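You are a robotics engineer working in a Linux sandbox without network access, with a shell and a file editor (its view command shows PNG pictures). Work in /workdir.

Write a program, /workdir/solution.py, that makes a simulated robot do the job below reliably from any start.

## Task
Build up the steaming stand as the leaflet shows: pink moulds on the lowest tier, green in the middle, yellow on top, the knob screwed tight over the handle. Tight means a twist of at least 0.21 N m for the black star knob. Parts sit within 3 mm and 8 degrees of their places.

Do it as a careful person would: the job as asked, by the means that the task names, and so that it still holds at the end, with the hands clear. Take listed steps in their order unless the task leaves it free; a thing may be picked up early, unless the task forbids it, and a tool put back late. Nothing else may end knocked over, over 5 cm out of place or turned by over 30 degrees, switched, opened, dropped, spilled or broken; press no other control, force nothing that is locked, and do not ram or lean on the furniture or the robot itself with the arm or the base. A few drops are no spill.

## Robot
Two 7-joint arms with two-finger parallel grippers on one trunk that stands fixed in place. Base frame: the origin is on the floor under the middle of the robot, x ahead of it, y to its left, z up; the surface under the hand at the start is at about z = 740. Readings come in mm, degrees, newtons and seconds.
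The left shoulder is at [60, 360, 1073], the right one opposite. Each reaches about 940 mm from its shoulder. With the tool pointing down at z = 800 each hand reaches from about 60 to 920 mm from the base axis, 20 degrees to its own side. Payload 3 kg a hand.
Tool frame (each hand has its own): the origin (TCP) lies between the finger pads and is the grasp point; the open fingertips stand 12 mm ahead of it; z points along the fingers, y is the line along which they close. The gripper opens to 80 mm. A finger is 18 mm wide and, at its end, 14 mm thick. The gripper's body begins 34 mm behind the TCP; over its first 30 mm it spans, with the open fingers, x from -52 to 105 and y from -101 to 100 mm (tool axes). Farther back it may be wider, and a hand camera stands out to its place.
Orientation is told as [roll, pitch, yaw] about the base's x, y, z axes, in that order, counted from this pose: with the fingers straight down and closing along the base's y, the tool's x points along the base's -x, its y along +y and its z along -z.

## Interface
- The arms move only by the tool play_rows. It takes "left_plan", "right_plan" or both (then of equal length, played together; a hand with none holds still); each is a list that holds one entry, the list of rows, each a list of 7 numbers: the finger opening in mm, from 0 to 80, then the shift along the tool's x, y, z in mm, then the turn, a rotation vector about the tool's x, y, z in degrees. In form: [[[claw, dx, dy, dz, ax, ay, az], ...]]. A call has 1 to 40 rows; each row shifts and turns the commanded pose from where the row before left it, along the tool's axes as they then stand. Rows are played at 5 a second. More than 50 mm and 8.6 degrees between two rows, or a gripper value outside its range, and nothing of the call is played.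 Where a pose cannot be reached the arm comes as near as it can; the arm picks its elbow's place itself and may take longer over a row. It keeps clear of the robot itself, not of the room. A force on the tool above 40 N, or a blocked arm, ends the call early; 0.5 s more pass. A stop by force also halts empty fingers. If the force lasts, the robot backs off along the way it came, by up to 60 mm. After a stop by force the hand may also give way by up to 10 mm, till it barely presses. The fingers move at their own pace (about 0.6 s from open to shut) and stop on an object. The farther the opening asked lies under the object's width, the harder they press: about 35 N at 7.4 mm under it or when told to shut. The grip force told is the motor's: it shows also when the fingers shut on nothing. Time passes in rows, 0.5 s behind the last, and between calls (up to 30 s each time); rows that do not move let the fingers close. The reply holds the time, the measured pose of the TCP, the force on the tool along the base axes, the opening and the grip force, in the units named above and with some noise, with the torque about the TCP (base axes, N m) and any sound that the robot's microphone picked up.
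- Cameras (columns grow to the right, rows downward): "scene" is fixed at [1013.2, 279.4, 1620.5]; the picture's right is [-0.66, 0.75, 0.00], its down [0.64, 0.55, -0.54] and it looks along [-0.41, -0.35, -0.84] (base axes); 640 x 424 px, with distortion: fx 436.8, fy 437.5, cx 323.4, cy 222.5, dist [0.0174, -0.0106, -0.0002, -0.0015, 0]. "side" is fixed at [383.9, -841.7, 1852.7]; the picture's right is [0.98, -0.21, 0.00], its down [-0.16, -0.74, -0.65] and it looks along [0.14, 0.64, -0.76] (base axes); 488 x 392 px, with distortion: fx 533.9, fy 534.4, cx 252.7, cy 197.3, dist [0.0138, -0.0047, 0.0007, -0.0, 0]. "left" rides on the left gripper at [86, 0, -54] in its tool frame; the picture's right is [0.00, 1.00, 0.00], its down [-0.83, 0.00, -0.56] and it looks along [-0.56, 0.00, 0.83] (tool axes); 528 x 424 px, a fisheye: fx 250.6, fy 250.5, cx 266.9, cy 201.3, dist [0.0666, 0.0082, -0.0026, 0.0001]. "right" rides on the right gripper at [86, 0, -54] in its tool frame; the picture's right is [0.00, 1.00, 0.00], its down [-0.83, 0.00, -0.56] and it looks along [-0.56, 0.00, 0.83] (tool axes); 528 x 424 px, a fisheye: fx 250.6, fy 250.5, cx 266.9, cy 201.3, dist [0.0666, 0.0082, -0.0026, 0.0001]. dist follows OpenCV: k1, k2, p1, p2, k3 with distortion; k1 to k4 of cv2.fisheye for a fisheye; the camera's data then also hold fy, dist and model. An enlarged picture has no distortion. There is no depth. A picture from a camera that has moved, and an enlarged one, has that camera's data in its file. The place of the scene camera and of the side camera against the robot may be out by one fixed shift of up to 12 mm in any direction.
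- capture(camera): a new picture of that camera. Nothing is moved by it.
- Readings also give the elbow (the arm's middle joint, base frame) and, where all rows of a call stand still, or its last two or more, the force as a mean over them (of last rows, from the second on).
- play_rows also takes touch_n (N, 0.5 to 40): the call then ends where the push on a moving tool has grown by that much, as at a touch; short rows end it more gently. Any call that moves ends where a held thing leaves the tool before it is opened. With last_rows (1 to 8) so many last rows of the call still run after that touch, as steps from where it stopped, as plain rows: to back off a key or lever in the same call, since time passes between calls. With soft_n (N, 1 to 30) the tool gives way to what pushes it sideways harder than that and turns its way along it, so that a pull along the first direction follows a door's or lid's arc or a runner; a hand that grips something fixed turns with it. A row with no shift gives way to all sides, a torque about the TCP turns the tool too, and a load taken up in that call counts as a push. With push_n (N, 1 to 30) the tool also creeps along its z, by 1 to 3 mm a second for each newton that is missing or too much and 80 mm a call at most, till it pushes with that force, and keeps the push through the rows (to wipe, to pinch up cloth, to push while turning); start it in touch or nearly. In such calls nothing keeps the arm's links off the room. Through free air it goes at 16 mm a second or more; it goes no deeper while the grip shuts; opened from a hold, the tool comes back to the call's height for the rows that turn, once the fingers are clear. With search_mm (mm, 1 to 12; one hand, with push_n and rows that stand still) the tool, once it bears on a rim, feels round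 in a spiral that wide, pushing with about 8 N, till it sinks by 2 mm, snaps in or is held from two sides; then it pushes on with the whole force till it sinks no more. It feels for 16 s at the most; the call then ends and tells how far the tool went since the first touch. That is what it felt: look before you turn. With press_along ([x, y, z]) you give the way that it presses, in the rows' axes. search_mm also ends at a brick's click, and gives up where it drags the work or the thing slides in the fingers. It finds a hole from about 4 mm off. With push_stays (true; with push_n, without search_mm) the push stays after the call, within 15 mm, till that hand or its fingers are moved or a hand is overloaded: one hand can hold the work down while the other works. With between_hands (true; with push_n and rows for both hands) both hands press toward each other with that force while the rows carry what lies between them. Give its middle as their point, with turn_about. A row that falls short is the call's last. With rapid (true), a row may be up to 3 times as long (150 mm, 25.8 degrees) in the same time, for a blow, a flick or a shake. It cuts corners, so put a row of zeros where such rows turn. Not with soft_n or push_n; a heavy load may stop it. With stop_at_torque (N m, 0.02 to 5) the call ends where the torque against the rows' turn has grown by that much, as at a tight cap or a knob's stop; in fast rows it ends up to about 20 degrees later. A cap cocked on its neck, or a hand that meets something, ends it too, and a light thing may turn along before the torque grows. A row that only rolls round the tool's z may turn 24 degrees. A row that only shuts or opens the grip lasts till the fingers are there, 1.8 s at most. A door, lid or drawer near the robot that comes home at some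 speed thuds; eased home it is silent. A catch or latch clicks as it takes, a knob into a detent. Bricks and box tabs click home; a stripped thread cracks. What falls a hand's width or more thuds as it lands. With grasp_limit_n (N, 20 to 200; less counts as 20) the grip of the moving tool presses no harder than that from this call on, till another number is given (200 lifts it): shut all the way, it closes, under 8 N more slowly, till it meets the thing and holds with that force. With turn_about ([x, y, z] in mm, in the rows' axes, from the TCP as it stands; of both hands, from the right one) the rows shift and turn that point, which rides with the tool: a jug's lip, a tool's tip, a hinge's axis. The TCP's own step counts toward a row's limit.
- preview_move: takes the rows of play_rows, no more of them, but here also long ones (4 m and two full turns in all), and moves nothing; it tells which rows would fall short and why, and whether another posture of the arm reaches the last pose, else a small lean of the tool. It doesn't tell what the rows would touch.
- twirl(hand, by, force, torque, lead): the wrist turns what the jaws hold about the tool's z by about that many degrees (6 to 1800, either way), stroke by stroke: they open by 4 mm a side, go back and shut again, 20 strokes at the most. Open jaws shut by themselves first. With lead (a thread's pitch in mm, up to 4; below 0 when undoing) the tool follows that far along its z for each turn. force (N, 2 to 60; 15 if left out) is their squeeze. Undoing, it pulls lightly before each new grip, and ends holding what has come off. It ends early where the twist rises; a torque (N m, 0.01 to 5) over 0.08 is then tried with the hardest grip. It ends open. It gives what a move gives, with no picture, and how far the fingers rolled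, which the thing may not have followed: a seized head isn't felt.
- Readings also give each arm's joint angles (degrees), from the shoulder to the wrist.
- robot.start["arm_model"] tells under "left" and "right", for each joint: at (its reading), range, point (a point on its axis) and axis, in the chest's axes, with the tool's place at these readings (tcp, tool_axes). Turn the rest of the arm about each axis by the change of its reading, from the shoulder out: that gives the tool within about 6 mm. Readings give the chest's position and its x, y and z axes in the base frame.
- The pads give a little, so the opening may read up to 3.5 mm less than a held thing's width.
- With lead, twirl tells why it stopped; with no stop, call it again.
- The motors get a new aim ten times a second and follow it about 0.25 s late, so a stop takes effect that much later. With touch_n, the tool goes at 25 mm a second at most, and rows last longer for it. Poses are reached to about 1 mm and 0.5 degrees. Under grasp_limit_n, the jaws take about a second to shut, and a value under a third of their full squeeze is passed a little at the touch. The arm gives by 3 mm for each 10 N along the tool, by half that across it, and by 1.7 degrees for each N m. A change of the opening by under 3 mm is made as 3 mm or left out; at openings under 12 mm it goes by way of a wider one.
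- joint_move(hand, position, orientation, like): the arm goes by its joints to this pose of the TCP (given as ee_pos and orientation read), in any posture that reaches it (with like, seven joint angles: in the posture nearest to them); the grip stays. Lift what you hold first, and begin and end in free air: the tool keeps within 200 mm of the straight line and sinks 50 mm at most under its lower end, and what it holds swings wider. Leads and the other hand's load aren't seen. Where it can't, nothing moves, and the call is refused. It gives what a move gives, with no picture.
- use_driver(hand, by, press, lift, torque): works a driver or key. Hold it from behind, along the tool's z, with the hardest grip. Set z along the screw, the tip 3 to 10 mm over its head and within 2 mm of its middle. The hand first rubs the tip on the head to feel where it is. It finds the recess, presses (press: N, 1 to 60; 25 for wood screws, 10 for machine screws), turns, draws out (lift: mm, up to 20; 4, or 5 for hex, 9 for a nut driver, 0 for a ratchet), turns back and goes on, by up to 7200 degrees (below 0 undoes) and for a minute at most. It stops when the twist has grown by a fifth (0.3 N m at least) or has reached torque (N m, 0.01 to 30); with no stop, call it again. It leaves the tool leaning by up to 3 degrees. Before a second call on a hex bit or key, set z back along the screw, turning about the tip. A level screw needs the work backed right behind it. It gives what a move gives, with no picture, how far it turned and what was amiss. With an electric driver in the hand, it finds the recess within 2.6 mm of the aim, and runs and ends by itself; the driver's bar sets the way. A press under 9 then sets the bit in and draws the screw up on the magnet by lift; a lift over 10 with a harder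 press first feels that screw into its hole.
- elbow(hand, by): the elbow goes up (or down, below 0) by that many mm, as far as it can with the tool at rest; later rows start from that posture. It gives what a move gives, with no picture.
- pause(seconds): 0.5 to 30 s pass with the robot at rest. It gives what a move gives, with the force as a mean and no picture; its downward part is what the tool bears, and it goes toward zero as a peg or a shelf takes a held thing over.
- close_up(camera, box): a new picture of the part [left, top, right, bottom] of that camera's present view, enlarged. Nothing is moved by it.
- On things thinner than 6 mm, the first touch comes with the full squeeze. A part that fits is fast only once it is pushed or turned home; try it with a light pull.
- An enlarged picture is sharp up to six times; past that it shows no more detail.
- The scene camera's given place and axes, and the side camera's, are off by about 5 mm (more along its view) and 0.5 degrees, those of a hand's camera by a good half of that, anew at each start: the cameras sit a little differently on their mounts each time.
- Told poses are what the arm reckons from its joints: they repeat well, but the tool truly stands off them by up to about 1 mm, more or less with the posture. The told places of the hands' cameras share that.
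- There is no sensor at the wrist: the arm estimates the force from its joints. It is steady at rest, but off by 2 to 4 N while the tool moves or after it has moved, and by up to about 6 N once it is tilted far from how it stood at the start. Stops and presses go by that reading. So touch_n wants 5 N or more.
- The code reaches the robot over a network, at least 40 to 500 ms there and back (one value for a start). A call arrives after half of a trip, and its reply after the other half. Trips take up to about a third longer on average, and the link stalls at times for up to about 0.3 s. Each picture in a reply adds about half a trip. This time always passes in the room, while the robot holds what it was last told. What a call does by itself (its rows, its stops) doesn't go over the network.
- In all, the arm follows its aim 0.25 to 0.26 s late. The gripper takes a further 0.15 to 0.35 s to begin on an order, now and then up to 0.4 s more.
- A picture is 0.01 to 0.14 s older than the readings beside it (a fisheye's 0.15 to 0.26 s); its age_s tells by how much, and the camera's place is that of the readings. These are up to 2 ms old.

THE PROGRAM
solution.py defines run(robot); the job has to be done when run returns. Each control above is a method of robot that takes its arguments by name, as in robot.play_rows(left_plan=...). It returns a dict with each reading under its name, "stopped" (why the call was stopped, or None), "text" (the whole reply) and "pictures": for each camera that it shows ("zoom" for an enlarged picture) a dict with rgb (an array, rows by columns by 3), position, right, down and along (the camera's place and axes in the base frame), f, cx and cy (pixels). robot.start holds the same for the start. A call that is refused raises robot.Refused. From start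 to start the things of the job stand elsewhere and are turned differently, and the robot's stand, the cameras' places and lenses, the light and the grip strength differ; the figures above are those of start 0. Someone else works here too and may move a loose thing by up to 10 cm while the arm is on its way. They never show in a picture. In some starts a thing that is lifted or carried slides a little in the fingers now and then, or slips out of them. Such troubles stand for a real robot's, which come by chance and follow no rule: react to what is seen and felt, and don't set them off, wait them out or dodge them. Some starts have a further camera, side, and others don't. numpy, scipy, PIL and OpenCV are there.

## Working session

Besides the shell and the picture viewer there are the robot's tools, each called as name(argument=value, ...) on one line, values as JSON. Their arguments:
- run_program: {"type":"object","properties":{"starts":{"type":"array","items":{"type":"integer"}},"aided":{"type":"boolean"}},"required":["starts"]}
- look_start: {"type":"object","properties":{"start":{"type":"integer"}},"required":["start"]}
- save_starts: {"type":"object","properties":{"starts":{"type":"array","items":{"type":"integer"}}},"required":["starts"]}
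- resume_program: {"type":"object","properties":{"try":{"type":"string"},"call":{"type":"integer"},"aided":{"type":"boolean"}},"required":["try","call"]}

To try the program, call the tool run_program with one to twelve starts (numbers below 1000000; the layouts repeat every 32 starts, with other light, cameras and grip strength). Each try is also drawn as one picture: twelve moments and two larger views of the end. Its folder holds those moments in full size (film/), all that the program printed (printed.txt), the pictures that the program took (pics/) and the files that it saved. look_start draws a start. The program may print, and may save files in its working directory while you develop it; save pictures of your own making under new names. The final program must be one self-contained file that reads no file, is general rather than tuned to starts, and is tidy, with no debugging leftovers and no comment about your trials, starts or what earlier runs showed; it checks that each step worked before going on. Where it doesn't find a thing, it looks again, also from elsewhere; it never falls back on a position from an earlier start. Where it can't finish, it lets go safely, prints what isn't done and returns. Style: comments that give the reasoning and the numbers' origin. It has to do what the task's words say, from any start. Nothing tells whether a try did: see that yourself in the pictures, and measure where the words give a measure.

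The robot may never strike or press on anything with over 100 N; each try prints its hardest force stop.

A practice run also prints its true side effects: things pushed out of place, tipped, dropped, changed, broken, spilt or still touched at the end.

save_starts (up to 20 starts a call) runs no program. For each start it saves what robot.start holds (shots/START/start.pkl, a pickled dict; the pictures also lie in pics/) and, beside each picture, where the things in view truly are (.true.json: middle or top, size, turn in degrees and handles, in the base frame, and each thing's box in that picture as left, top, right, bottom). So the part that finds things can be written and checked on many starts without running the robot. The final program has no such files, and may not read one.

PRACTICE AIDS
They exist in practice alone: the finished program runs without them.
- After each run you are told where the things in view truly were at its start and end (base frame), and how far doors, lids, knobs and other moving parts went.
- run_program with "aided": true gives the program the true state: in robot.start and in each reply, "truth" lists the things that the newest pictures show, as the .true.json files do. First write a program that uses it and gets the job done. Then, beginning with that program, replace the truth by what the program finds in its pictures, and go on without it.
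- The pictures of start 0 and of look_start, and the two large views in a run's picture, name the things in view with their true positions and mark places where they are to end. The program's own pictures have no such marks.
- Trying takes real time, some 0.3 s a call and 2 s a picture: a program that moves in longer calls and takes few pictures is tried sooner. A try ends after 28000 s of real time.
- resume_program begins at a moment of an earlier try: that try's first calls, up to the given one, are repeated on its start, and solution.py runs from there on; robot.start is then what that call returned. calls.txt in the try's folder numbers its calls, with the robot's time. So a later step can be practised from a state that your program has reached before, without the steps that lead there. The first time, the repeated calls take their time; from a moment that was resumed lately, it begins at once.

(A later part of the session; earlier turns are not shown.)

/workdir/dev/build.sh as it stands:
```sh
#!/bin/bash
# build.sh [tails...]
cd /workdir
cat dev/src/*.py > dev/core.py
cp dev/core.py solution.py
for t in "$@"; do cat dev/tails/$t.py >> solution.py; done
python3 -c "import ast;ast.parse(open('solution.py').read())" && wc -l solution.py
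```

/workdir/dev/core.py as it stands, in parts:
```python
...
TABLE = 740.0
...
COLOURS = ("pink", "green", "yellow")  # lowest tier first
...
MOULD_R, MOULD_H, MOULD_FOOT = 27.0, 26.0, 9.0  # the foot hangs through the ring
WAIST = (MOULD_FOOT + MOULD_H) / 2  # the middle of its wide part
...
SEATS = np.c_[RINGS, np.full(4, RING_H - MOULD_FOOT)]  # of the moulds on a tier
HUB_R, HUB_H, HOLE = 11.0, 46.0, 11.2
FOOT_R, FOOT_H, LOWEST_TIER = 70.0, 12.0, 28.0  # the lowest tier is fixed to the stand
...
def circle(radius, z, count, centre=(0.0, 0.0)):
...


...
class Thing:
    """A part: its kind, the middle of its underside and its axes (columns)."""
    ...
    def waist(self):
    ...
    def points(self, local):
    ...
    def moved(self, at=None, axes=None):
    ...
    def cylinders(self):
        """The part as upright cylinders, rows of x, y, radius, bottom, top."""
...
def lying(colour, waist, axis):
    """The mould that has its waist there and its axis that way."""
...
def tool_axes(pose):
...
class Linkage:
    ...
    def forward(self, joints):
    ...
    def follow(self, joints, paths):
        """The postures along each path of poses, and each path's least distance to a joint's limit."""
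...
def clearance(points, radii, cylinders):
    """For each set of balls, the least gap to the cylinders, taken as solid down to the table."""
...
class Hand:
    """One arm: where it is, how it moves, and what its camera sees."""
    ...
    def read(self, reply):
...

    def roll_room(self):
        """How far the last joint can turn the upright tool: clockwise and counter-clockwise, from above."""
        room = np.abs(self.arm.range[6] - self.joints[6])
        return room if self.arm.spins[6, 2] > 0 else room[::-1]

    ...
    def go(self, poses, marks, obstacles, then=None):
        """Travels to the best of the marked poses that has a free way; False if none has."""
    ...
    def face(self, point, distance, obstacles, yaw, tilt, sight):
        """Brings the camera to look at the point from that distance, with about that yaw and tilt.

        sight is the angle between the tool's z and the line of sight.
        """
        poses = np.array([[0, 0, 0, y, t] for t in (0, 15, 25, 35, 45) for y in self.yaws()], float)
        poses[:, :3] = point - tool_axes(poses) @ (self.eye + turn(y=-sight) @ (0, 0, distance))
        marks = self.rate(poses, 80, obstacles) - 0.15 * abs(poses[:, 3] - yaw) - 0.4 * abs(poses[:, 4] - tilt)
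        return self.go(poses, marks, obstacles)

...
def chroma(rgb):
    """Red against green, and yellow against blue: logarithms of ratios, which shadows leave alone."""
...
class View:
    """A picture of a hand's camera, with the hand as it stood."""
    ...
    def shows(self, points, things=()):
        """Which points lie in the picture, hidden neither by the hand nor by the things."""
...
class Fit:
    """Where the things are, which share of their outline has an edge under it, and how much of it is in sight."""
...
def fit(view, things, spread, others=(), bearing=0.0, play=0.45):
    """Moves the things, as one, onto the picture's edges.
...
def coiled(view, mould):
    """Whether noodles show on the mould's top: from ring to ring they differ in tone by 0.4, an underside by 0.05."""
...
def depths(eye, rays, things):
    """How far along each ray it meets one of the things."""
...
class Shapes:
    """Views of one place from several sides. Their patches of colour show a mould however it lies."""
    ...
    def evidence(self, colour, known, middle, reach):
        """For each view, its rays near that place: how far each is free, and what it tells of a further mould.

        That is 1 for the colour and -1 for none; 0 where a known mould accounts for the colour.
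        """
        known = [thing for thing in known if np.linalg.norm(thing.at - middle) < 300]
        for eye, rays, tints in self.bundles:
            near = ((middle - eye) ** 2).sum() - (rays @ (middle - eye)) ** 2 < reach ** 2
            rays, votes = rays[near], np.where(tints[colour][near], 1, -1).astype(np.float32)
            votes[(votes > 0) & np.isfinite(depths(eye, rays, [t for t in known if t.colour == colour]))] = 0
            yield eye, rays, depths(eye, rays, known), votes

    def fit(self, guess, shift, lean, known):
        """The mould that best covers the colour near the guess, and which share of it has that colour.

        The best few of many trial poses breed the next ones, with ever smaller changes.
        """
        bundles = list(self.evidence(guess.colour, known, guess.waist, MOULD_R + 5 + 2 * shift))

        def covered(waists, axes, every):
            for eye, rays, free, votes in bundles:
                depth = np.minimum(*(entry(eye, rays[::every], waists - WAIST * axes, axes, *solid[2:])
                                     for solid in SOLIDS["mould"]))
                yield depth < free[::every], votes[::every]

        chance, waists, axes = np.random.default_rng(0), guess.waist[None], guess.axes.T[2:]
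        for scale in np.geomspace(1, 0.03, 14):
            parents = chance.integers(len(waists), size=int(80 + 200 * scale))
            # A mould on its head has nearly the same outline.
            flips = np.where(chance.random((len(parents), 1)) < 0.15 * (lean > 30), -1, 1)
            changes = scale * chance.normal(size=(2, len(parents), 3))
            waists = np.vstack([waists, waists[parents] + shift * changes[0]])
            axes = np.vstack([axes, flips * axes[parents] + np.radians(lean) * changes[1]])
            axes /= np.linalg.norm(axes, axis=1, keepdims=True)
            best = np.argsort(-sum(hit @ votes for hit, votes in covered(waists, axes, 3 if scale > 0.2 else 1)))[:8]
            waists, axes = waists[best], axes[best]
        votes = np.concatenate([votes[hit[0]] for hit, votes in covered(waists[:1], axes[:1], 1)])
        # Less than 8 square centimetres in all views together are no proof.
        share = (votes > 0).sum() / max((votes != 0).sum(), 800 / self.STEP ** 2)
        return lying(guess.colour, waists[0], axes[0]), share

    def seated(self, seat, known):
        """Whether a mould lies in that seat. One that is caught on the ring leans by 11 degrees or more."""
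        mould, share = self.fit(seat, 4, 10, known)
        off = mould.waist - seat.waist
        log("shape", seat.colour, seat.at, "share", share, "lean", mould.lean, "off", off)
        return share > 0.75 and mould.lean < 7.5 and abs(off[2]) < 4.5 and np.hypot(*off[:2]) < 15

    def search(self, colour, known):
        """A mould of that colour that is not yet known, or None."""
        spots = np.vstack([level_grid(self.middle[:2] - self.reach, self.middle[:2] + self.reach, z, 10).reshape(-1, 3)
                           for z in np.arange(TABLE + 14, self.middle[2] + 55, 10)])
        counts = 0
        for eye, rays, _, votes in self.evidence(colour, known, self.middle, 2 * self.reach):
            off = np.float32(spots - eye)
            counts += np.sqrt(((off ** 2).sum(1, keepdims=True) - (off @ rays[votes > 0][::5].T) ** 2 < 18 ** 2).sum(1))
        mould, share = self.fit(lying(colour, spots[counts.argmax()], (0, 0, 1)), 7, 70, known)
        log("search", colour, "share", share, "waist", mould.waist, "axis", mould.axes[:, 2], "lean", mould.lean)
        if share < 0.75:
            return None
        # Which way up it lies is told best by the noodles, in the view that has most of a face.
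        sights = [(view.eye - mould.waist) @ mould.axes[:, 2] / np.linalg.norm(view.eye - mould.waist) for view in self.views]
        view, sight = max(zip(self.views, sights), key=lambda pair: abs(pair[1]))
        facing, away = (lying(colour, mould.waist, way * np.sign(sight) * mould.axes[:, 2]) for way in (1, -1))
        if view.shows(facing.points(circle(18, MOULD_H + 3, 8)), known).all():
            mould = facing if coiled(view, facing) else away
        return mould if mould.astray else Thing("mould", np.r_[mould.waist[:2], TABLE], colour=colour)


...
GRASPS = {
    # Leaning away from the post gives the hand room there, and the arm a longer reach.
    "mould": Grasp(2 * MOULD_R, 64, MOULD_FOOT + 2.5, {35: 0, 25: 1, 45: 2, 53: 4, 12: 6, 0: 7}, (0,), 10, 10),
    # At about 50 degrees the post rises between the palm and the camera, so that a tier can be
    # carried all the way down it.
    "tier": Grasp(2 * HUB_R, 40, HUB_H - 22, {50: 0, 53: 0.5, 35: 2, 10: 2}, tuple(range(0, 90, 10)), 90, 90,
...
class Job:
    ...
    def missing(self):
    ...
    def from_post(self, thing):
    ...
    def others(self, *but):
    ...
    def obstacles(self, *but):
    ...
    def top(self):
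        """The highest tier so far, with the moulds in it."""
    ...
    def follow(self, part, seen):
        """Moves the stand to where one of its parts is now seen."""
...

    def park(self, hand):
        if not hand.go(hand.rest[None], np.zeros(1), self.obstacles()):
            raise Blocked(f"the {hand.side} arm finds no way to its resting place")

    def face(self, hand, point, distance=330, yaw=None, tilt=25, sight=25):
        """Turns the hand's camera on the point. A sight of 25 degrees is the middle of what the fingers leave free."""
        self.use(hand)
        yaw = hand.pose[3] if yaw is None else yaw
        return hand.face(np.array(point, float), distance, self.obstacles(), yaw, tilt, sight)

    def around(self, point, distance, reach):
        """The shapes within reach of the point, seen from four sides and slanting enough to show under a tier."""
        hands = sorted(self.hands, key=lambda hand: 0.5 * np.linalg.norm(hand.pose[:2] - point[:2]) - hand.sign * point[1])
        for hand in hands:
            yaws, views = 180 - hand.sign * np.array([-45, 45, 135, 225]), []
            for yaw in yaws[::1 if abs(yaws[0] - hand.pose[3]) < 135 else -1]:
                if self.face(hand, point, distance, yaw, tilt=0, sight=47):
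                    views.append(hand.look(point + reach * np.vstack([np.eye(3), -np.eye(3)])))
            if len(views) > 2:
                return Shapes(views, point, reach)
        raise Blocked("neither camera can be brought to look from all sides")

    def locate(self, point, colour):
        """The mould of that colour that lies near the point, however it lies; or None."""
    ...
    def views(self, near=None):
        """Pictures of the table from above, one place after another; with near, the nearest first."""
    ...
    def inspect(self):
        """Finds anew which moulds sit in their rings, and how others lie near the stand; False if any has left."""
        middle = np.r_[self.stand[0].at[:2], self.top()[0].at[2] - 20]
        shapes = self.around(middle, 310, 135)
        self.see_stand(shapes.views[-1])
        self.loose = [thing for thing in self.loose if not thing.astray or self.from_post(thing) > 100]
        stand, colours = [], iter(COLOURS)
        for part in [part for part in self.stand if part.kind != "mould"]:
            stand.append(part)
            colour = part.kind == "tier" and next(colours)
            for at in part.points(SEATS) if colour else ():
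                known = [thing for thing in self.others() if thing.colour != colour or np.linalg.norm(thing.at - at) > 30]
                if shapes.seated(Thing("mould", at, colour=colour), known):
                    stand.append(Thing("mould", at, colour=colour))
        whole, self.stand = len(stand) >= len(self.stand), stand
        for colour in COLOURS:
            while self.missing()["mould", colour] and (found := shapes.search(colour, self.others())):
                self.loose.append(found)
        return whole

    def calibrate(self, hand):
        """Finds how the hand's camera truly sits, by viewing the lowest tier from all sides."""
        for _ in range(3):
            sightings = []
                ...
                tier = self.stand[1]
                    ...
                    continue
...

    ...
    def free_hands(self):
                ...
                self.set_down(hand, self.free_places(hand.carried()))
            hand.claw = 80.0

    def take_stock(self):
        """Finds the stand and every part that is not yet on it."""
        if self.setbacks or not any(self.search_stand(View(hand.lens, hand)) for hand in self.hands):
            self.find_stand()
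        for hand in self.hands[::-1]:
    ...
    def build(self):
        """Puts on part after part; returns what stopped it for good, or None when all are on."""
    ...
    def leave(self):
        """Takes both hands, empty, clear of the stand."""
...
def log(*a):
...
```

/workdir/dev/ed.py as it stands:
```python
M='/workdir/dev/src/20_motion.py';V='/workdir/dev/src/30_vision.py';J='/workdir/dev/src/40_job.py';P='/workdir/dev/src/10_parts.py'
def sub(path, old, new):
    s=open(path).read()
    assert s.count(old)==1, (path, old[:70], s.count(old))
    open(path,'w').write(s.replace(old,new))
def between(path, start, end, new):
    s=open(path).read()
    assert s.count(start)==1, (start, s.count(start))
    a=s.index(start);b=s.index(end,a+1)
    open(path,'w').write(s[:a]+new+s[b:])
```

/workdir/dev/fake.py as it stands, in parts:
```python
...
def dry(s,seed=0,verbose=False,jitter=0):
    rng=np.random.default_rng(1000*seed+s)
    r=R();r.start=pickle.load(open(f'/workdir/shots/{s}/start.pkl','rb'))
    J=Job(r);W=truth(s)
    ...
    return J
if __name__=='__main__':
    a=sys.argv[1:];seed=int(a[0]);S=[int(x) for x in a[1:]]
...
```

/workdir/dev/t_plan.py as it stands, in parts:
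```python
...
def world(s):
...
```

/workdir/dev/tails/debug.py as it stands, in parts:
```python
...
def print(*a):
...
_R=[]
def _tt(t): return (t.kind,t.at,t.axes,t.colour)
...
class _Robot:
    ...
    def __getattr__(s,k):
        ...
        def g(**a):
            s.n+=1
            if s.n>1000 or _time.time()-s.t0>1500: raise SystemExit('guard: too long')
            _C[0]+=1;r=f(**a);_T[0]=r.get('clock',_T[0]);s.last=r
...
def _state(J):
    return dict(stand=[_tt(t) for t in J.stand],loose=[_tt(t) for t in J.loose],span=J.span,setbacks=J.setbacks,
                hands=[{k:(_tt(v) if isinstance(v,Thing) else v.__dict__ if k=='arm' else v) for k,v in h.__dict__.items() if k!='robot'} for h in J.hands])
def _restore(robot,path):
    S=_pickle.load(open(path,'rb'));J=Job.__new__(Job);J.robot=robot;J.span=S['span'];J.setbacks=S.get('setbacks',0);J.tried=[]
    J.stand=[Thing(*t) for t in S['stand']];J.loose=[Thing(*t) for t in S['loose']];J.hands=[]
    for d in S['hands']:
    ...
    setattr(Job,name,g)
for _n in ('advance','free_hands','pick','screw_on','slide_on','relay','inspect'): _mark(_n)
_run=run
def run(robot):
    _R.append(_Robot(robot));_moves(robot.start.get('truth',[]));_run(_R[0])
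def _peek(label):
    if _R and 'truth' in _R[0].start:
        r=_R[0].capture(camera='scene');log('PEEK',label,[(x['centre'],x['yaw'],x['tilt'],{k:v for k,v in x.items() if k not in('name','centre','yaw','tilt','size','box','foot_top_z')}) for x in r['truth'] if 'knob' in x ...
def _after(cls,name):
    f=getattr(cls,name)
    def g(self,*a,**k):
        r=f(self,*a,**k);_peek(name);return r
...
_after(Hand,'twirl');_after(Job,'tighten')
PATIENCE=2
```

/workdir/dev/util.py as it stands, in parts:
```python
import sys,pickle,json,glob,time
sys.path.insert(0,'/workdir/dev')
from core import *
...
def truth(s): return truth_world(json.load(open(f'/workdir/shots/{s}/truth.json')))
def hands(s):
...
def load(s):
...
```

```bash
cd /workdir/dev; cat > fake2.py <<'EOF'
"""Dry run of the recovery in a ray-cast world."""
import sys;sys.path.insert(0,'/workdir/dev')
import core,time,pickle,traceback
from util import *
class R:
    class Refused(Exception): pass
COL=dict(pink=(200,60,120),green=(81,156,72),yellow=(240,190,40))
def render(hand,points,W,n=264):
    eye=hand.pose[:3]+hand.axes@hand.eye;ax=hand.axes@hand.eye_axes
    if points is None: al=ax[:,2];f=n/2.2
    else:
        al=points.mean(0)-eye;al/=np.linalg.norm(al);d=points-eye;d/=np.linalg.norm(d,axis=1,keepdims=True)
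        f=n/2/np.tan(min(np.arccos((d@al).min())+0.03,1.0))
    r=ax[:,0]-al*(ax[:,0]@al);r/=np.linalg.norm(r);dn=np.cross(al,r)
    u,v=np.meshgrid(np.arange(n)-n/2,np.arange(n)-n/2);rays=(al+u[...,None]/f*r+v[...,None]/f*dn).reshape(-1,3)
    rays=np.float32(rays/np.linalg.norm(rays,axis=1,keepdims=True));img=np.tile(np.array([108,90,69.]),(n*n,1));best=np.full(n*n,np.inf)
    for t in W:
        m=((t.at-eye)**2).sum()-(rays@(t.at-eye))**2<(45 if t.kind=='mould' else 200)**2
        if not m.any(): continue
        d=np.full(n*n,np.inf);d[m]=depths(eye,rays[m],[t]);k=d<best;best[k]=d[k]
        c=np.tile(np.array(COL.get(t.colour,(190,190,190)),float),(k.sum(),1))
        if t.kind=='mould':
            L=(eye+rays[k]*d[k,None]-t.at)@t.axes;rr=np.hypot(L[:,0],L[:,1])
            c*=np.where((L[:,2]>25.9)&(rr<24),0.72+0.28*np.sin(rr*1.7),1)[:,None]
        img[k]=c
    rng=np.random.default_rng()
    return View(dict(rgb=img.reshape(n,n,3).astype(np.uint8),position=eye+rng.normal(0,0.6,3),right=r,down=dn,along=al,f=f,cx=n/2,cy=n/2),hand)
def dry(s,seed,verbose):
    rng=np.random.default_rng(1000*seed+s)
    r=R();r.start=pickle.load(open(f'/workdir/shots/{s}/start.pkl','rb'))
    J=Job(r);T=truth(s)
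    for h in J.hands: h.brown=chroma(np.tile(np.uint8([108,90,69]),(9,9,1)))[4,4];h.mount=np.full(6,1e-9)
    post=[t for t in T if t.kind=='post'][0];J.stand=[post];levels=rng.choice([2,3])
    for k in range(levels):
        tier=Thing('tier',post.at+(0,0,LOWEST_TIER+k*HUB_H),post.axes);J.stand+=[tier]+[Thing('mould',a,colour=COLOURS[k]) for a in tier.points(SEATS)]
    J.loose=[t for t in T if t.kind=='handle']+([t for t in T if t.colour=='yellow']+[t for t in T if t.kind=='tier' and t.at[2]<745][:1] if levels==2 else [])
    J.loose=[t for t in J.loose if J.from_post(t)>150]
    rows=np.vstack([t.at for t in T]);J.span=rows[:,1].min(),rows[:,1].max(),rows[:,0].max()
    W=[t.moved() for t in J.stand+J.loose];desc=[]
    cand=[k for k,t in enumerate(W) if t.kind=='mould' and t.colour!='pink' and t.at[2]>745]
    for k in rng.choice(cand,2,replace=False):
        t=W[k];rad=(t.at-post.at)*(1,1,0)/56.6;tan=np.cross((0,0,1),rad)*rng.choice([-1,1])
        a=np.radians(rng.normal(0,35));d=tan*np.cos(a)+rad*np.sin(a);case=rng.choice(['13','22','43','70','flat','side','head'])
        covered=levels==3 and t.colour=='green'
        if covered and case=='70': case='22'
        if case.isdigit():
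            l=np.radians(float(case));W[k]=lying(t.colour,t.waist+d*{'13':4,'22':6,'43':8,'70':8}[case]+(0,0,{'13':4,'22':6,'43':8,'70':11}[case]),d*np.sin(l)*rng.choice([-1,1])+(0,0,np.cos(l)))
        elif case=='flat': W[k]=t.moved(t.at+tan*18+(0,0,9))
        else:
            for _ in range(50):
                p=post.at+(rad+tan*rng.normal(0,.4))*rng.uniform(102,125)
                if clearance(np.array([[p]]),27.,np.vstack([o.cylinders() for o in W if o.at[2]<745]))[0]>1: break
            b=rng.uniform(0,7);W[k]=lying(t.colour,p+(0,0,27),(np.cos(b),np.sin(b),0)) if case=='side' else lying(t.colour,p+(0,0,8.5),(0,0,-1))
        desc.append(t.colour[0]+case+('c' if covered else ''))
    S=dict(gap=99,slack=99,ev=[],where='',held=None,err=[])
    def move(self,*goals,step=45.,**o):
        for g in goals:
            ch=g-self.pose;n=int(np.ceil(max(np.linalg.norm(ch[:3])/20,np.hypot(*ch[3:])/8,0.1)))
            P=np.linspace(self.pose,g,n+1)[1:];post_,sl=self.arm.follow(self.joints,P[None]);self.joints=post_[0,-1]
            S['slack']=min(S['slack'],sl[0]);self.pose=g.copy();self.axes=tool_axes(g)
        if self.claw: self.width=self.claw
    def grip(self,o):
        self.claw=float(o)
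        if o==0:
            mid=lambda t:t.waist if t.kind=='mould' else t.at+(0,0,36 if t.kind=='tier' else 12)
            t=min((t for t in W if t.kind!='post'),key=lambda t:np.linalg.norm(mid(t)-self.pose[:3]))
            if np.linalg.norm(mid(t)-self.pose[:3])>18: self.width=0;return
            W.remove(t);h=t.moved(self.axes.T@(t.at-self.pose[:3]),self.axes.T@t.axes);self.width=GRASPS[t.kind].width-1.3
            if t.kind=='mould':
                a=h.axes[:,2].copy();ask=np.degrees(np.arcsin(abs(a[1])))
                if ask<25: a[1]=0
                else: a=np.array([0,np.sign(a[1]),0.]);self.width=25
                if t.astray and t.lean>5: S['ev'].append(f'<t{t.lean:.0f} ask{ask:.0f} tilt{self.pose[4]:.0f}>')
                h=lying(t.colour,h.waist*(1,0,1),a/np.linalg.norm(a))
            S['held']=h
        else:
            self.width=o;h=S['held'];S['held']=None
            if h:
                t=h.moved(self.pose[:3]+self.axes@h.at,self.axes@h.axes)
                if t.kind=='mould' and J.from_post(t)>100:
                    a=t.axes[:,2];low=t.cylinders()[:,3].min()-TABLE
                    if t.lean>3 or abs(low)>2.5: S['ev'].append(f'(down t{t.lean:.0f} h{low:.0f})')
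                    t=lying(t.colour,np.r_[t.waist[:2],TABLE+(WAIST if t.lean<50 else 27 if t.lean<114 else 8.5)],(0,0,1) if t.lean<50 else a*(1,1,0)/np.hypot(*a[:2]) if t.lean<114 else (0,0,-1))
                W.append(t)
    Hand.move=move;Hand.grip=grip;Hand.look=lambda self,p=None:render(self,p,W)
    def near(v,g,reach,*a):
        c=[t for t in W if t.key==g.key and np.linalg.norm(t.at-g.at)<reach+3 and t.lean<5]
        return g.moved(np.r_[c[0].at[:2],g.at[2]],c[0].axes if g.kind!='mould' else None) if c else None
    core.find_near=near;core.fit=lambda v,things,*a,**k:Fit(things,1,1);core.sweep=lambda v,t,*a:t
    Job.see_held=lambda *a:None;Job.find_stand=lambda *a:None;Job.see_stand=Job.search_stand=lambda *a,**k:True;core.seems_seated=lambda *a:True
    Job.review=lambda *a:None
    def survey(self,near=None):
        for t in W:
            if t.kind=='mould' and self.from_post(t)>100 and self.missing()[t.key] and not any(np.linalg.norm(o.waist-t.waist)<15 for o in self.loose):
                f=self.locate(t.waist,t.colour);S['ev'].append('[survey]')
                if f: self.loose.append(f)
    Job.survey=survey
    if not hasattr(Shapes,'_search'): Shapes._search=Shapes.search;Job._put=Job.put_on
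    def search(self,c,k):
        f=Shapes._search(self,c,k)
        if f:
            t=min((t for t in W if t.colour==c),key=lambda t:np.linalg.norm(t.waist-f.waist))
            e=np.linalg.norm(t.waist-f.waist),np.degrees(np.arccos(np.clip(t.axes[:,2]@f.axes[:,2],-1,1)));S['err'].append(e)
            if e[0]>3 or e[1]>7: S['ev'].append('ERR%.0f/%.0f'%e)
        return f
    Shapes.search=search
    class Done(Exception): pass
    def put(self,k,c):
        if sum(t.kind=='mould' and t.colour=='green' for t in self.stand)==4 and (levels==2 or len(self.stand)>=16) or not any(t.astray for t in W if t.kind=='mould' and (self.from_post(t)>100 or t.lean>5 or min(abs(t.at[2]-z) for z in (762,808,854))>3)): raise Done
        return Job._put(self,k,c)
    Job.put_on=put
    core.print=lambda *a:S['ev'].append('['+str(a[0])[9:]+']')
    if verbose: core.log=lambda *a:print(*[np.round(x,2) if isinstance(x,(float,np.floating)) else x for x in a])
    t0=time.time();J.setbacks=1
    try: res='FAIL '+str(J.build())
    except Done: res='ok'
    e=np.array(S['err'] or [(0,0)])
    print(s,levels,desc,res,f"slack {S['slack']:.0f} cpu {time.time()-t0:.0f} err {np.median(e[:,0]):.1f}/{np.median(e[:,1]):.1f}",' '.join(S['ev']),flush=True)
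if __name__=='__main__':
    a=sys.argv[1:]
    for s in a[1:]: dry(int(s),int(a[0]),len(a)==2)
EOF
export OMP_NUM_THREADS=1 OPENBLAS_NUM_THREADS=1; timeout 500 python3 fake2.py 0 3 2>&1 | head -70
```

```text
shape pink [710.63 -61.9  762.  ] share 0.94 lean 16.45 off [-0.65  0.4  -6.69]
shape pink [725.9   16.63 762.  ] share 0.95 lean 4.2 off [ 0.24  0.66 -1.4 ]
shape pink [647.37  31.9  762.  ] share 0.95 lean 11.97 off [ 0.14  0.27 -6.4 ]
shape pink [632.1  -46.63 762.  ] share 0.94 lean 5.31 off [-0.91 -0.23 -0.92]
shape green [710.63 -61.9  808.  ] share 0.93 lean 7.55 off [-6.07 -0.03  5.21]
shape green [725.9   16.63 808.  ] share 0.04 lean 34.0 off [ 0.5  -0.67 32.62]
shape green [647.37  31.9  808.  ] share 0.94 lean 7.74 off [-0.44  0.07 -4.03]
shape green [632.1  -46.63 808.  ] share 0.94 lean 1.69 off [-0.96  0.06 -0.1 ]
shape yellow [710.63 -61.9  854.  ] share 0.99 lean 0.21 off [ 0.03 -0.02  0.21]
shape yellow [725.9   16.63 854.  ] share 0.99 lean 1.61 off [0.53 0.31 0.36]
shape yellow [647.37  31.9  854.  ] share 0.99 lean 1.01 off [-0.23 -0.02  0.69]
shape yellow [632.1  -46.63 854.  ] share 0.98 lean 0.86 off [-1.01  0.06  0.3 ]
search pink share 0.74 waist [710.65 -62.2  766.77] axis [-0.6   0.49  0.64] lean 50.37
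search green share 0.99 waist [760.99  64.1  767.96] axis [-0.98 -0.17 -0.02] lean 91.25
search green share 0.94 waist [646.88  32.16 822.11] axis [ 0.13 -0.01 -0.99] lean 172.42
search green share 0.94 waist [704.5  -61.51 829.99] axis [0.36 0.01 0.93] lean 21.0
shape pink [710.63 -61.9  762.  ] share 0.81 lean 15.99 off [ 0.5   0.28 -9.95]
shape pink [725.9   16.63 762.  ] share 0.91 lean 0.77 off [ 0.67  0.88 -0.05]
shape pink [647.37  31.9  762.  ] share 0.77 lean 47.41 off [  0.68   1.28 -11.16]
shape pink [632.1  -46.63 762.  ] share 0.86 lean 8.36 off [-0.6  -0.79 -3.56]
shape green [710.63 -61.9  808.  ] share 0.99 lean 20.53 off [-5.62 -0.41  5.43]
shape green [725.9   16.63 808.  ] share 0.06 lean 29.91 off [ -5.7  -22.86 -34.94]
shape green [647.37  31.9  808.  ] share 0.99 lean 2.02 off [-0.26  0.33 -0.39]
shape green [632.1  -46.63 808.  ] share 1.0 lean 0.43 off [-0.03 -0.35 -0.18]
search pink share 0.81 waist [711.12 -61.49 769.71] axis [-0.18  0.21  0.96] lean 15.83
search pink share 0.86 waist [631.58 -47.24 773.33] axis [-0.    0.13 -0.99] lean 172.52
search pink share 0.94 waist [646.94  32.34 778.75] axis [ 0.01 -0.    1.  ] lean 0.37
search green share 0.99 waist [704.86 -62.28 831.05] axis [0.33 0.04 0.94] lean 19.25
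search green share 0.99 waist [704.77 -62.37 831.9 ] axis [0.35 0.06 0.94] lean 20.62
right [705.38 -62.51 834.84 347.   -12.  ] axis in tool [ 0.12 -0.14 -0.98]
shape pink [710.63 -61.9  762.  ] share 0.98 lean 1.82 off [ 0.11 -0.98  0.52]
shape pink [725.9   16.63 762.  ] share 0.98 lean 1.84 off [0.24 0.05 0.74]
shape pink [647.37  31.9  762.  ] share 0.97 lean 0.91 off [-0.53  0.5   0.39]
shape pink [632.1  -46.63 762.  ] share 0.97 lean 2.72 off [-0.34  0.1  -1.03]
shape green [710.63 -61.9  808.  ] share 0.0 lean 16.89 off [ -9.37 -19.12 -34.62]
shape green [725.9   16.63 808.  ] share 0.0 lean 36.25 off [ -4.92 -13.87 -39.34]
shape green [647.37  31.9  808.  ] share 0.98 lean 1.84 off [-0.38  0.36  0.32]
shape green [632.1  -46.63 808.  ] share 0.99 lean 1.29 off [-0.14  0.03  0.42]
search green share 1.0 waist [760.46  63.65 765.83] axis [-0.98 -0.18 -0.04] lean 92.14
right [761.05  63.86 768.77  20.   -12.  ] axis in tool [ 0.96  0.17 -0.24]
shape pink [710.63 -61.9  762.  ] share 0.97 lean 2.3 off [0.16 0.09 1.59]
shape pink [725.9   16.63 762.  ] share 0.97 lean 1.53 off [ 0.42 -0.34  2.02]
shape pink [647.37  31.9  762.  ] share 0.98 lean 0.66 off [-0.21 -0.32  1.11]
shape pink [632.1  -46.63 762.  ] share 0.98 lean 5.1 off [-0.24  0.16  0.32]
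shape green [710.63 -61.9  808.  ] share 0.0 lean 26.07 off [ -2.59   3.68 -38.12]
shape green [725.9   16.63 808.  ] share 0.0 lean 41.18 off [ -5.84  -8.7  -38.81]
shape green [647.37  31.9  808.  ] share 0.98 lean 1.62 off [-0.6  -0.09  1.02]
shape green [632.1  -46.63 808.  ] share 0.99 lean 1.33 off [-0.11  0.08  1.65]
search green share 1.0 waist [359.96 159.55 757.63] axis [ 0.03 -0.05  1.  ] lean 3.47
right [360.07 160.81 760.35 445.   -25.  ] axis in tool [ 0.47 -0.04  0.88]
search green share 1.0 waist [620.82 220.67 748.02] axis [ 0.02 -0.03 -1.  ] lean 177.82
right [620.98 219.41 757.18 277.   -25.  ] axis in tool [ 0.46 -0.01  0.89]
search green share 1.0 waist [362.33 181.14 767.32] axis [-0.88 -0.48  0.03] lean 88.53
right [360.23 179.98 769.13 389.    53.  ] axis in tool [-0.58 -0.   -0.81]
search green share 1.0 waist [ 400.18 -308.3   767.04] axis [-0.03 -1.    0.01] lean 89.41
right [ 400.1  -310.69  768.84   88.     53.  ] axis in tool [-0.59  0.01 -0.8 ]
search green share 1.0 waist [358.35 179.25 758.27] axis [ 0.01 -0.03  1.  ] lean 1.9
search green share 1.0 waist [ 399.64 -299.43  758.17] axis [ 0.06 -0.    1.  ] lean 3.62
right [ 398.45 -299.    760.89  160.    -25.  ] axis in tool [ 0.48 -0.02  0.88]
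search green share 1.0 waist [ 397.16 -300.86  767.32] axis [0.86 0.5  0.03] lean 88.43
right [ 395.63 -301.64  769.78   27.     35.  ] axis in tool [-0.83  0.06 -0.55]
search green share 0.99 waist [618.47 220.43 749.48] axis [-0.   -0.06 -1.  ] lean 176.65
right [618.47 219.16 757.18 270.   -25.  ] axis in tool [0.47 0.   0.88]
search green share 0.99 waist [ 400.71 -308.22  767.68] axis [ 0.01 -1.    0.03] lean 88.12
right [ 400.62 -310.62  769.49   88.     53.  ] axis in tool [-0.57  0.04 -0.82]
search green share 1.0 waist [ 398.24 -299.7   757.52] axis [0.03 0.01 1.  ] lean 1.99
3 3 ['gsidec', 'g22c'] ok slack -10 cpu 27 err 1.0/2.9 ERR3/172 ERR10/164 ERR6/173 <t22 ask6 tilt-12> ERR1/177 <t90 ask8 tilt-12> (down t155 h5) ERR1/177 (down t78 h-1) <t180 ask0 tilt-25> (down t102 h-1) <t90 ask1 tilt53> (down t12 h-2) <t90 ask2 tilt53> (down t12 h-1) ERR1/176 (down t78 h-1) ERR1/178 <t90 ask3 tilt35> (down t150 h5) <t180 ask0 tilt-25> (down t102 h-2) <t90 ask2 tilt53> (down t12 h-2)
```

```bash
cd /workdir/dev; python3 - <<'EOF'
from ed import *
sub(M,'for t in (0, 15, 25, 35, 45) for y','for t in (-15, 0, 15, 25, 35, 45) for y')
sub(J,'''        """The shapes within reach of the point, seen from four sides and slanting enough to show under a tier."""
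''','''        """The shapes within reach of the point, seen from four sides; on the stand, from low enough to see under a tier."""
        tilt = -15 if point[2] > TABLE + 40 else 0
''')
sub(J,'yaw, tilt=0, sight=47)','yaw, tilt, sight=48)')
sub(J,'''        middle = np.r_[self.stand[0].at[:2], self.top()[0].at[2] - 20]''','''        middle = np.r_[self.stand[0].at[:2], max(self.top()[0].at[2] - 20, TABLE + 30)]''')
between(J,'        stand, colours = [], iter(COLOURS)','    def calibrate(','''        tiers, count = dict(zip(COLOURS, [part for part in self.stand if part.kind == "tier"])), len(self.stand)
        for colour in COLOURS[::-1]:  # from the top down, as each tier hides part of the next
            for at in tiers[colour].points(SEATS) if colour in tiers else ():
                self.stand = [part for part in self.stand if part.colour != colour or np.linalg.norm(part.at - at) > 30]
                seat = Thing("mould", at, colour=colour)
                if shapes.seated(seat, self.others()):
                    self.stand.insert(self.stand.index(tiers[colour]) + 1, seat)
            while self.missing()["mould", colour] and (found := shapes.search(colour, self.others())):
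                self.loose.append(found)
        return len(self.stand) >= count

''')
sub(V,'''        That is 1 for the colour and -1 for none; 0 where a known mould accounts for the colour.
''','''        That is 1 for its colour and -1 for none, but 0 where a known mould accounts for the colour,
        and little for another mould's colour, as that mould may lie unknown in front.
''')
sub(V,'''            rays, votes = rays[near], np.where(tints[colour][near], 1, -1).astype(np.float32)
''','''            rays, votes = rays[near], np.select([tints[colour], np.any([*tints.values()], 0)], [1, -0.2], -1)[near]
''')
sub(V,'yield eye, rays, depths(eye, rays, known), votes','yield eye, rays, depths(eye, rays, known), np.float32(votes)')
sub(V,'''        share = (votes > 0).sum() / max((votes != 0).sum(), 800 / self.STEP ** 2)''','''        share = (votes > 0).sum() / max(np.abs(votes).sum(), 800 / self.STEP ** 2)''')
between(V,'    def seated(self, seat','    def search(','''    def seated(self, seat, known):
        """Whether a mould lies in that seat, give or take the play of its tier on the post."""
        mould, share = self.fit(seat, 4, 10, known)
        off = mould.waist - seat.waist
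        log("shape", seat.colour, seat.at, "share", share, "lean", mould.lean, "off", off)
        # Caught on its ring, a mould lies 4 mm too high and leans by 11 degrees, or more.
        caught = off[2] > (1 if mould.lean > 7.5 else 5)
        return share > 0.75 and np.linalg.norm(off) < 15 and not caught

''')
s=open('fake2.py').read()
s=s.replace("0.72+0.28*np.sin(rr*1.7)","0.62+0.38*np.sign(np.sin(rr*1.2))")
s=s.replace("S['slack']=min(S['slack'],sl[0]);self.pose","""S['slack']=min(S['slack'],sl[0])
            if sl[0]<1: S['ev'].append(f"SLACK{sl[0]:.0f} {[sys._getframe(k).f_code.co_name for k in (1,2,3,4)]} {np.round(self.pose)}>{np.round(g)} {np.round(self.joints)}")
            self.pose""")
open('fake2.py','w').write(s)
EOF
./build.sh; export OMP_NUM_THREADS=1 OPENBLAS_NUM_THREADS=1; (timeout 500 python3 fake2.py 0 0 2 4 6 8 10 12 14 16 18 > /tmp/a0.txt 2>&1 &  timeout 500 python3 fake2.py 0 1 3 5 7 9 11 13 15 17 19 > /tmp/a1.txt 2>&1; wait); cat /tmp/a0.txt /tmp/a1.txt | cut -c1-520 | head -50
```

```text
1800 solution.py
0 3 ['y13', 'y70'] ok slack 9 cpu 10 err 0.9/1.8 <t70 ask3 tilt-12> (down t5 h-1) <t13 ask10 tilt-25>
2 3 ['gsidec', 'g13c'] ok slack 9 cpu 14 err 0.9/1.3 <t13 ask10 tilt12> <t90 ask57 tilt53> (down t90 h0) <t90 ask1 tilt45> (down t20 h0)
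4 3 ['yhead', 'y22'] ok slack 7 cpu 9 err 1.0/1.8 <t22 ask1 tilt12> <t180 ask0 tilt-25> (down t102 h-1) <t90 ask2 tilt53> (down t12 h-0)
6 2 ['g43', 'gflat'] ok slack 6 cpu 11 err 0.9/0.9 <t43 ask27 tilt12> (down t90 h-3) <t90 ask2 tilt53> (down t12 h-1)
8 3 ['g43c', 'gflatc'] ok slack 9 cpu 16 err 1.0/1.7 ERR5/81 ERR11/57 <t43 ask19 tilt12>
10 3 ['gsidec', 'yside'] ok slack 9 cpu 14 err 0.9/2.5 <t90 ask57 tilt53> (down t90 h-1) ERR1/82 <t90 ask29 tilt53> (down t90 h0) <t90 ask3 tilt45> (down t20 h-1) <t90 ask4 tilt-12> (down t25 h-1)
12 3 ['g22c', 'yhead'] ok slack 5 cpu 15 err 1.0/1.8 ERR2/24 <t22 ask1 tilt-12> <t180 ask0 tilt-25> (down t102 h0) <t90 ask2 tilt53> (down t12 h-1)
14 2 ['gflat', 'gflat'] ok slack 14 cpu 10 err 0.9/1.5 
16 3 ['y13', 'g43c'] ok slack -inf cpu 16 err 1.0/1.8 <t13 ask8 tilt-12> SLACK-inf ['travel', 'go', 'face', 'face'] [ 562. -348.  917.  225.  -15.]>[ 562. -348.  960.  225.  -15.] [-81.  -8.  82. 141.  34.  34. -71.] <t43 ask16 tilt12> [the right arm finds no way to its resting place.] [survey]
18 3 ['g22c', 'g22c'] ok slack 11 cpu 14 err 1.4/1.8 <t22 ask14 tilt-12> (down t1 h-3) ERR2/179 <t22 ask3 tilt12> (down t2 h-3)
1 2 ['g22', 'g22'] ok slack 12 cpu 10 err 0.9/1.1 <t22 ask2 tilt12> <t22 ask3 tilt12>
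3 3 ['gsidec', 'g22c'] ok slack 6 cpu 13 err 0.8/2.4 ERR1/173 <t22 ask6 tilt-12> <t90 ask10 tilt12> (down t49 h-1)
5 3 ['y70', 'g22c'] ok slack 11 cpu 15 err 0.9/2.1 <t70 ask4 tilt-12> (down t5 h-0) <t22 ask6 tilt-12> (down t8 h-2)
7 3 ['yside', 'yside'] ok slack 15 cpu 8 err 0.8/0.9 ERR2/177 ERR3/48 <t90 ask6 tilt53> (down t12 h-2) <t90 ask73 tilt53> (down t90 h0) <t90 ask3 tilt53> (down t12 h-3)
9 2 ['gflat', 'gside'] ok slack 14 cpu 8 err 0.9/1.6 ERR2/178 ERR5/179 (down t78 h-1) <t90 ask3 tilt12> (down t49 h-2) <t90 ask3 tilt53> (down t12 h-1)
11 2 ['gflat', 'g22'] ok slack 14 cpu 10 err 0.7/2.0 <t22 ask6 tilt-12> (down t8 h-2)
13 3 ['yside', 'y13'] ok slack 15 cpu 10 err 0.9/1.1 ERR4/4 <t13 ask6 tilt12> <t90 ask3 tilt0> (down t65 h-2) <t90 ask3 tilt53> (down t12 h-1)
15 3 ['y43', 'yhead'] ok slack 7 cpu 10 err 0.4/2.4 ERR4/19 <t43 ask9 tilt12> (down t5 h-1) <t180 ask0 tilt-25> (down t102 h-1) <t90 ask3 tilt53> (down t12 h-1)
17 3 ['g22c', 'yflat'] ok slack 7 cpu 16 err 1.0/2.0 <t22 ask3 tilt12>
19 3 ['g22c', 'yhead'] ok slack 7 cpu 14 err 0.7/2.4 ERR3/54 <t22 ask5 tilt12> <t180 ask0 tilt45> (down t110 h-1) <t90 ask4 tilt0> (down t37 h-1)
```

```bash
cd /workdir; for r in 043_start12 043_start13 045_start17 045_start21; do echo $r; grep -E "play.* 10[45][0-9]\.[0-9]* +1(79|80)\.[0-9]* " runs/$r/log.txt | sed 's/.*play \(c[0-9]*\) \([a-z]*\).*J \(\[[^]]*\]\).*/\1 \2 \3/' | tr '\n' ';' | cut -c1-900; echo; done; grep -l joint_move dev/tails/*.py dev/bak/*/* 2>/dev/null | head -3
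```

```text
043_start12
c2 right [ -3 -37 -20 155 -14  61 -12];c11 left [-19 -36  -5 156  -3  60 -21];c25 right [ -3 -37 -20 155 -14  61 -12];c34 left [-35 -36  11 155   7  60 -30];c46 right [ -2 -38 -21 155 -14  61 -12];c63 left [-38 -36  14 155   9  60 -31];c80 right [-10 -36 -13 155  -9  60 -16];c97 left [-52 -38  26 154  18  62 -39];c167 right [-25 -34   1 155   1  59 -25];c221 left [-141   61  126  151  -46   80   16];c254 right [-23 -35  -1 155   0  60 -24];c359 left [ -7 -36 -16 154 -11  61 -15];c369 right [-34 -36  10 155   7  60 -29];c370 left [ -7 -36 -16 155 -11  61 -15];

043_start13
c2 right [ -4 -36 -19 155 -13  61 -13];c11 left [-16 -35  -7 155  -5  60 -20];c26 right [ -1 -37 -21 154 -14  61 -12];c45 left [-11 -35 -13 155  -8  60 -17];c148 right [ -7 -37 -15 155 -10  61 -14];c202 left [-28 -35   4 155   3  60 -25];c236 right [ -5 -36 -18 155 -12  60 -14];c273 left [-52 -39  27 155  19  62 -39];c351 right [-27 -35   4 155   2  60 -26];c352 left [-52 -39  26 154  18  62 -39];

045_start17
c2 right [ -8 -36 -15 155 -10  61 -15];c5 left [ -6 -36 -16 155 -11  61 -14];c9 right [ -8 -36 -15 155 -10  60 -15];c18 left [-12 -35 -11 154  -8  60 -17];c33 right [-14 -35 -10 155  -6  60 -18];c52 left [ -4 -36 -19 154 -12  61 -13];c102 right [-32 -35   8 155   6  60 -28];c114 left [  0 -38 -22 154 -15  62 -11];c183 right [-17 -35  -7 155  -4  59 -20];c252 left [  2 -38 -24 154 -17  62 -10];c311 right [-37 -36  13 155   8  61 -30];c342 left [ -2 -37 -21 155 -14  61 -12];c383 right [-36 -36  12 155   8  60 -30];c414 left [  0 -38 -23 154 -16  62 -10];c420 right [-37 -36  13 155   8  61 -30];c452 left [ 16 -44 -36 154 -27  66  -1];c521 right [-14 -35  -9 155  -6  60 -19];

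045_start21
c2 right [ -2 -37 -20 155 -14  61 -12];c11 left [-16 -35  -7 155  -5  60 -20];c33 right [ -3 -37 -20 155 -13  61 -13];c43 left [-33 -36   9 155   6  60 -29];c55 right [  0 -37 -23 154 -16  62 -10];c89 left [-143   58  128  151  -43   78   13];c126 right [ 16 -43 -37 154 -27  65  -1];c144 left [-144   58  128  152  -43   78   14];c174 right [ 23 -47 -43 153 -33  68   4];c192 left [-53 -39  28 154  20  62 -40];c247 right [ 17 -43 -38 154 -27  66  -1];c264 left [-39 -36  14 155  10  60 -32];c339 right [ 38 -59 -53 151 -45  78  14];c373 left [-62 -42  36 154  26  65 -45];
```

```bash
cd /workdir/dev; python3 - <<'EOF'
from util import *
H=hands(12)
for side,J in (('left',[-7,-36,-16,155,-11,61,-15]),('left',[-52,-38,26,154,18,62,-39]),('left',[-141,61,126,151,-46,80,16]),('left',[-62,-42,36,154,26,65,-45]),('right',[38,-59,-53,151,-45,78,14]),('right',[-81,-8,82,141,34,34,-71])):
    h=H[side];tcp,ax,piv,sp=h.arm.forward(np.array([J],float));print(side,J,'tcp',tcp[0],'elbow',piv[0,3])
h=H['left'];e=h.arm.follow(h.arm.home,np.linspace(h.home,h.rest,13)[None,1:])[0][0,-1];print(e,h.arm.forward(e[None])[2][0,3]);print(h.arm.range.T)
EOF
grep -n -B14 "J \[-141" /workdir/runs/043_start12/log.txt | grep play | cut -c1-170 | tail -8
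```

```text
left [-7, -36, -16, 155, -11, 61, -15] tcp [ 377.02  499.72 1048.04] elbow [ -63.44  367.68 1375.35]
left [-52, -38, 26, 154, 18, 62, -39] tcp [ 380.33  506.09 1051.87] elbow [   4.7   230.36 1367.74]
left [-141, 61, 126, 151, -46, 80, 16] tcp [ 379.97  500.8  1051.1 ] elbow [ -94.45  570.87 1268.79]
left [-62, -42, 36, 154, 26, 65, -45] tcp [ 378.99  499.54 1046.48] elbow [  26.84  194.21 1352.56]
right [38, -59, -53, 151, -45, 78, 14] tcp [ 384.48 -499.37 1053.08] elbow [ -92.7  -563.03 1278.45]
right [-81, -8, 82, 141, 34, 34, -71] tcp [ 561.69 -344.06  956.27] elbow [ 135.55 -315.16 1387.63]
[ -8.19 -35.74 -14.84 154.83  -9.92  60.36 -15.39] [ -61.65  363.77 1376.15]
[[-164.  -99. -164.    6. -164.  -33. -209.]
 [ 164.   99.  164.  174.  164.  179.  119.]]
438-  play c214 left 8  -> [671.4  -36.2  977.32  25.02  52.3 ] w 21.3 F [-2.6  1.9  3.5] J [ -2  47  58  96 -98  76 -66] 
439-  play c215 left 6 {'touch_n': 7.0} -> [671.8  -35.8  901.82  24.92  52.3 ] w 21.3 F [ 0.5 -0.9  3. ] J [   1   53   53   95 -103   75  -60] 
441-  play c216 left 14 {'touch_n': 7.0} -> [671.6  -36.1  898.32  24.92  52.3 ] w 21.3 F [-1.2 -0.8  4.2] J [   1   54   53   95 -104   75  -60] stopped in row 12 (left 
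443-  play c217 left 1  -> [671.6  -36.1  898.32  24.92  52.3 ] w 40.4 F [-1.2 -0.8  3.8] J [   1   54   53   95 -104   75  -60] 
444-  play c218 left 1  -> [671.6  -36.1  898.32  24.92  52.3 ] w 40.4 F [-1.2 -0.8  3.9] J [   1   54   53   95 -104   75  -60] 
445-  play c219 left 6  -> [671.7  -36.1  964.82  24.92  52.3 ] w 40.4 F [-0.5  0.5  5.7] J [ -2  48  57  96 -99  76 -65] 
451:  play c221 left 25  -> [ 379.3   499.6  1050.72  179.8    -0.2 ] w 40.4 F [-2.9  1.2  1.9] J [-141   61  126  151  -46   80   16] 
```

```bash
cd /workdir/dev; python3 - <<'EOF'
from ed import *
between(V,"        # Which way up it lies is told best","        return mould if mould.astray",'''        # Which way up it lies is told best by the noodles, in the views that show one of its faces.
        upside_down, vote = lying(colour, mould.waist, -mould.axes[:, 2]), 0.01
        for view in self.views:
            sight = (view.eye - mould.waist) @ mould.axes[:, 2] / np.linalg.norm(view.eye - mould.waist)
            facing = mould if sight > 0 else upside_down
            if abs(sight) > 0.3 and view.shows(facing.points(circle(18, MOULD_H + 3, 8)), known).mean() > 0.8:
                vote += sight if coiled(view, facing) else -sight
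                log("   face", sight, coiled(view, facing))
        mould = mould if vote > 0 else upside_down
''')
sub(M,'''    def roll_room(self):''','''    def reset(self):
        """Goes to rest by the joints, which undoes how the posture creeps with each loop that the hand makes."""
        posture = self.arm.follow(self.arm.home, np.linspace(self.home, self.rest, 13)[None, 1:])[0][0, -1]
        if np.abs(posture - self.joints).max() > 20:
            self.move(np.r_[self.pose[:2], self.rest[2], self.pose[3:]])
            self.read(self.robot.joint_move(hand=self.side, position=self.rest[:3].tolist(), orientation=[0, 0, 0],
                                            like=posture.tolist()))

    def roll_room(self):''')
between(J,'    def park(self, hand):','    def face(self, hand','''    def park(self, hand):
        if not hand.go(hand.rest[None], np.zeros(1), self.obstacles()):
            hand.reset()

''')
sub(J,'''            hand.claw = 80.0
''','''            hand.claw = 80.0
        if self.setbacks in (2, 4):  # an awkward posture may be to blame
            for hand in self.hands:
                self.park(hand)
                hand.reset()
''')
s=open('fake2.py').read()
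s=s.replace("    Hand.move=move;","    def reset(self): self.pose=self.rest.copy();self.axes=tool_axes(self.pose);self.joints=self.arm.follow(self.arm.home,np.linspace(self.home,self.rest,13)[None,1:])[0][0,-1]\n    Hand.reset=reset;Hand.move=move;")
open('fake2.py','w').write(s)
s=open('tails/debug.py').read()
s=s.replace("J.tried=[]\n","J.tried=[];J.thread=S.get('thread',0);J.tight=S.get('tight',False)\n").replace("setbacks=J.setbacks,","setbacks=J.setbacks,thread=J.thread,tight=J.tight,")
s=s.replace("('advance','free_hands','pick','screw_on','slide_on','relay','inspect')","('advance','free_hands','pick','screw_down','slide_on','relay','inspect','right','locate','unscrew')")
s=s.replace("PATIENCE=2","""_around=Job.around
def _a(self,point,distance,reach):
    S=_around(self,point,distance,reach);h=S.views[0].hand
    T=_R[0].capture(camera='scene')['truth'] if 'truth' in _R[0].start else []
    _pickle.dump(dict(views=[(v.picture,v.tool) for v in S.views],hand=(h.side,h.mount,h.bias,h.brown),middle=point,reach=reach,stand=[_tt(t) for t in self.stand],loose=[_tt(t) for t in self.loose],truth=T),open(f'shapes{_C[0]}.pkl','wb'))
    log('   AROUND',f'shapes{_C[0]}',[(int(np.degrees(np.arctan2(*(v.eye-point)[1::-1]))),int(np.degrees(np.arccos((v.eye-point)[2]/np.linalg.norm(v.eye-point))))) for v in S.views],
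        '; '.join(f"{x['name'].split()[0]} {[int(v) for v in x['centre']]} t{x.get('tilt')}" for x in T if 'mould' in x['name'] and x['tilt']>5 and np.linalg.norm(np.array(x['centre'])-point)<reach+30))
    return S
Job.around=_a
PATIENCE=3""")
open('tails/debug.py','w').write(s)
open('tails/rec.py','w').write('''

def run(robot):
    _R.append(_Robot(robot));J=_restore(_R[0],'/workdir/runs/045_start17/state302.pkl')
    for h in J.hands: h.read(robot.start)
    J.setbacks=1
    print('result',J.build());J.leave()
''')
EOF
./build.sh debug rec; grep -nE "^==|PRINT" /workdir/runs/045_start17/log.txt | sed -n '/c2[89][0-9]\|c30[0-9]/p' | cut -c1-120; sed -n 300,306p /workdir/runs/045_start17/calls.txt | cut -c1-120; export OMP_NUM_THREADS=1 OPENBLAS_NUM_THREADS=1; (timeout 500 python3 fake2.py 0 9 16  > /tmp/a0.txt 2>&1 &  timeout 500 python3 fake2.py 0 3 7 > /tmp/a1.txt 2>&1; wait); cat /tmp/a0.txt /tmp/a1.txt | cut -c1-420 | head -50
```

```text
1960 solution.py
619:== advance c286 t=671
620:== pick c286 t=671 right ('yellow mould', array([ 632.95, -265.39,  740.  ]))
650:== inspect c302 t=708
665:== free_hands c305 t=712
300 706.3 s play_rows
301 708.5 s play_rows
302 708.9 s close_up
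303 711.6 s play_rows
304 712.0 s close_up
305 713.1 s capture
306 716.1 s play_rows
9 2 ['gflat', 'gside'] ok slack 16 cpu 7 err 0.7/1.4 ERR1/178 <t90 ask3 tilt12> (down t49 h-1)
16 3 ['y13', 'g43c'] ok slack -inf cpu 15 err 0.9/2.2 <t13 ask8 tilt-12> SLACK-inf ['travel', 'go', 'approach', 'set_down'] [ 420. -242.  990.   90.   53.]>[ 420. -242.  833.   90.   53.] [-53.  16.  53. 154.  71.  43.  23.] ERR2/177 <t43 ask16 tilt12>
3 3 ['gsidec', 'g22c'] ok slack 6 cpu 15 err 0.7/1.8 ERR2/177 ERR1/176 <t22 ask6 tilt-12> ERR1/176 <t90 ask10 tilt12> (down t49 h-2)
7 3 ['yside', 'yside'] ok slack 12 cpu 7 err 1.2/2.3 ERR5/168 ERR2/48 <t90 ask87 tilt53> (down t90 h-2) <t90 ask6 tilt53> (down t12 h-2) <t90 ask2 tilt53> (down t12 h-1)
```

```bash
cd /workdir/dev; sed -i 's/s.n>1000 or _time.time()-s.t0>1500/s.n>1400 or _time.time()-s.t0>2200/' tails/debug.py; ./build.sh debug rec
```

```text
1960 solution.py
```

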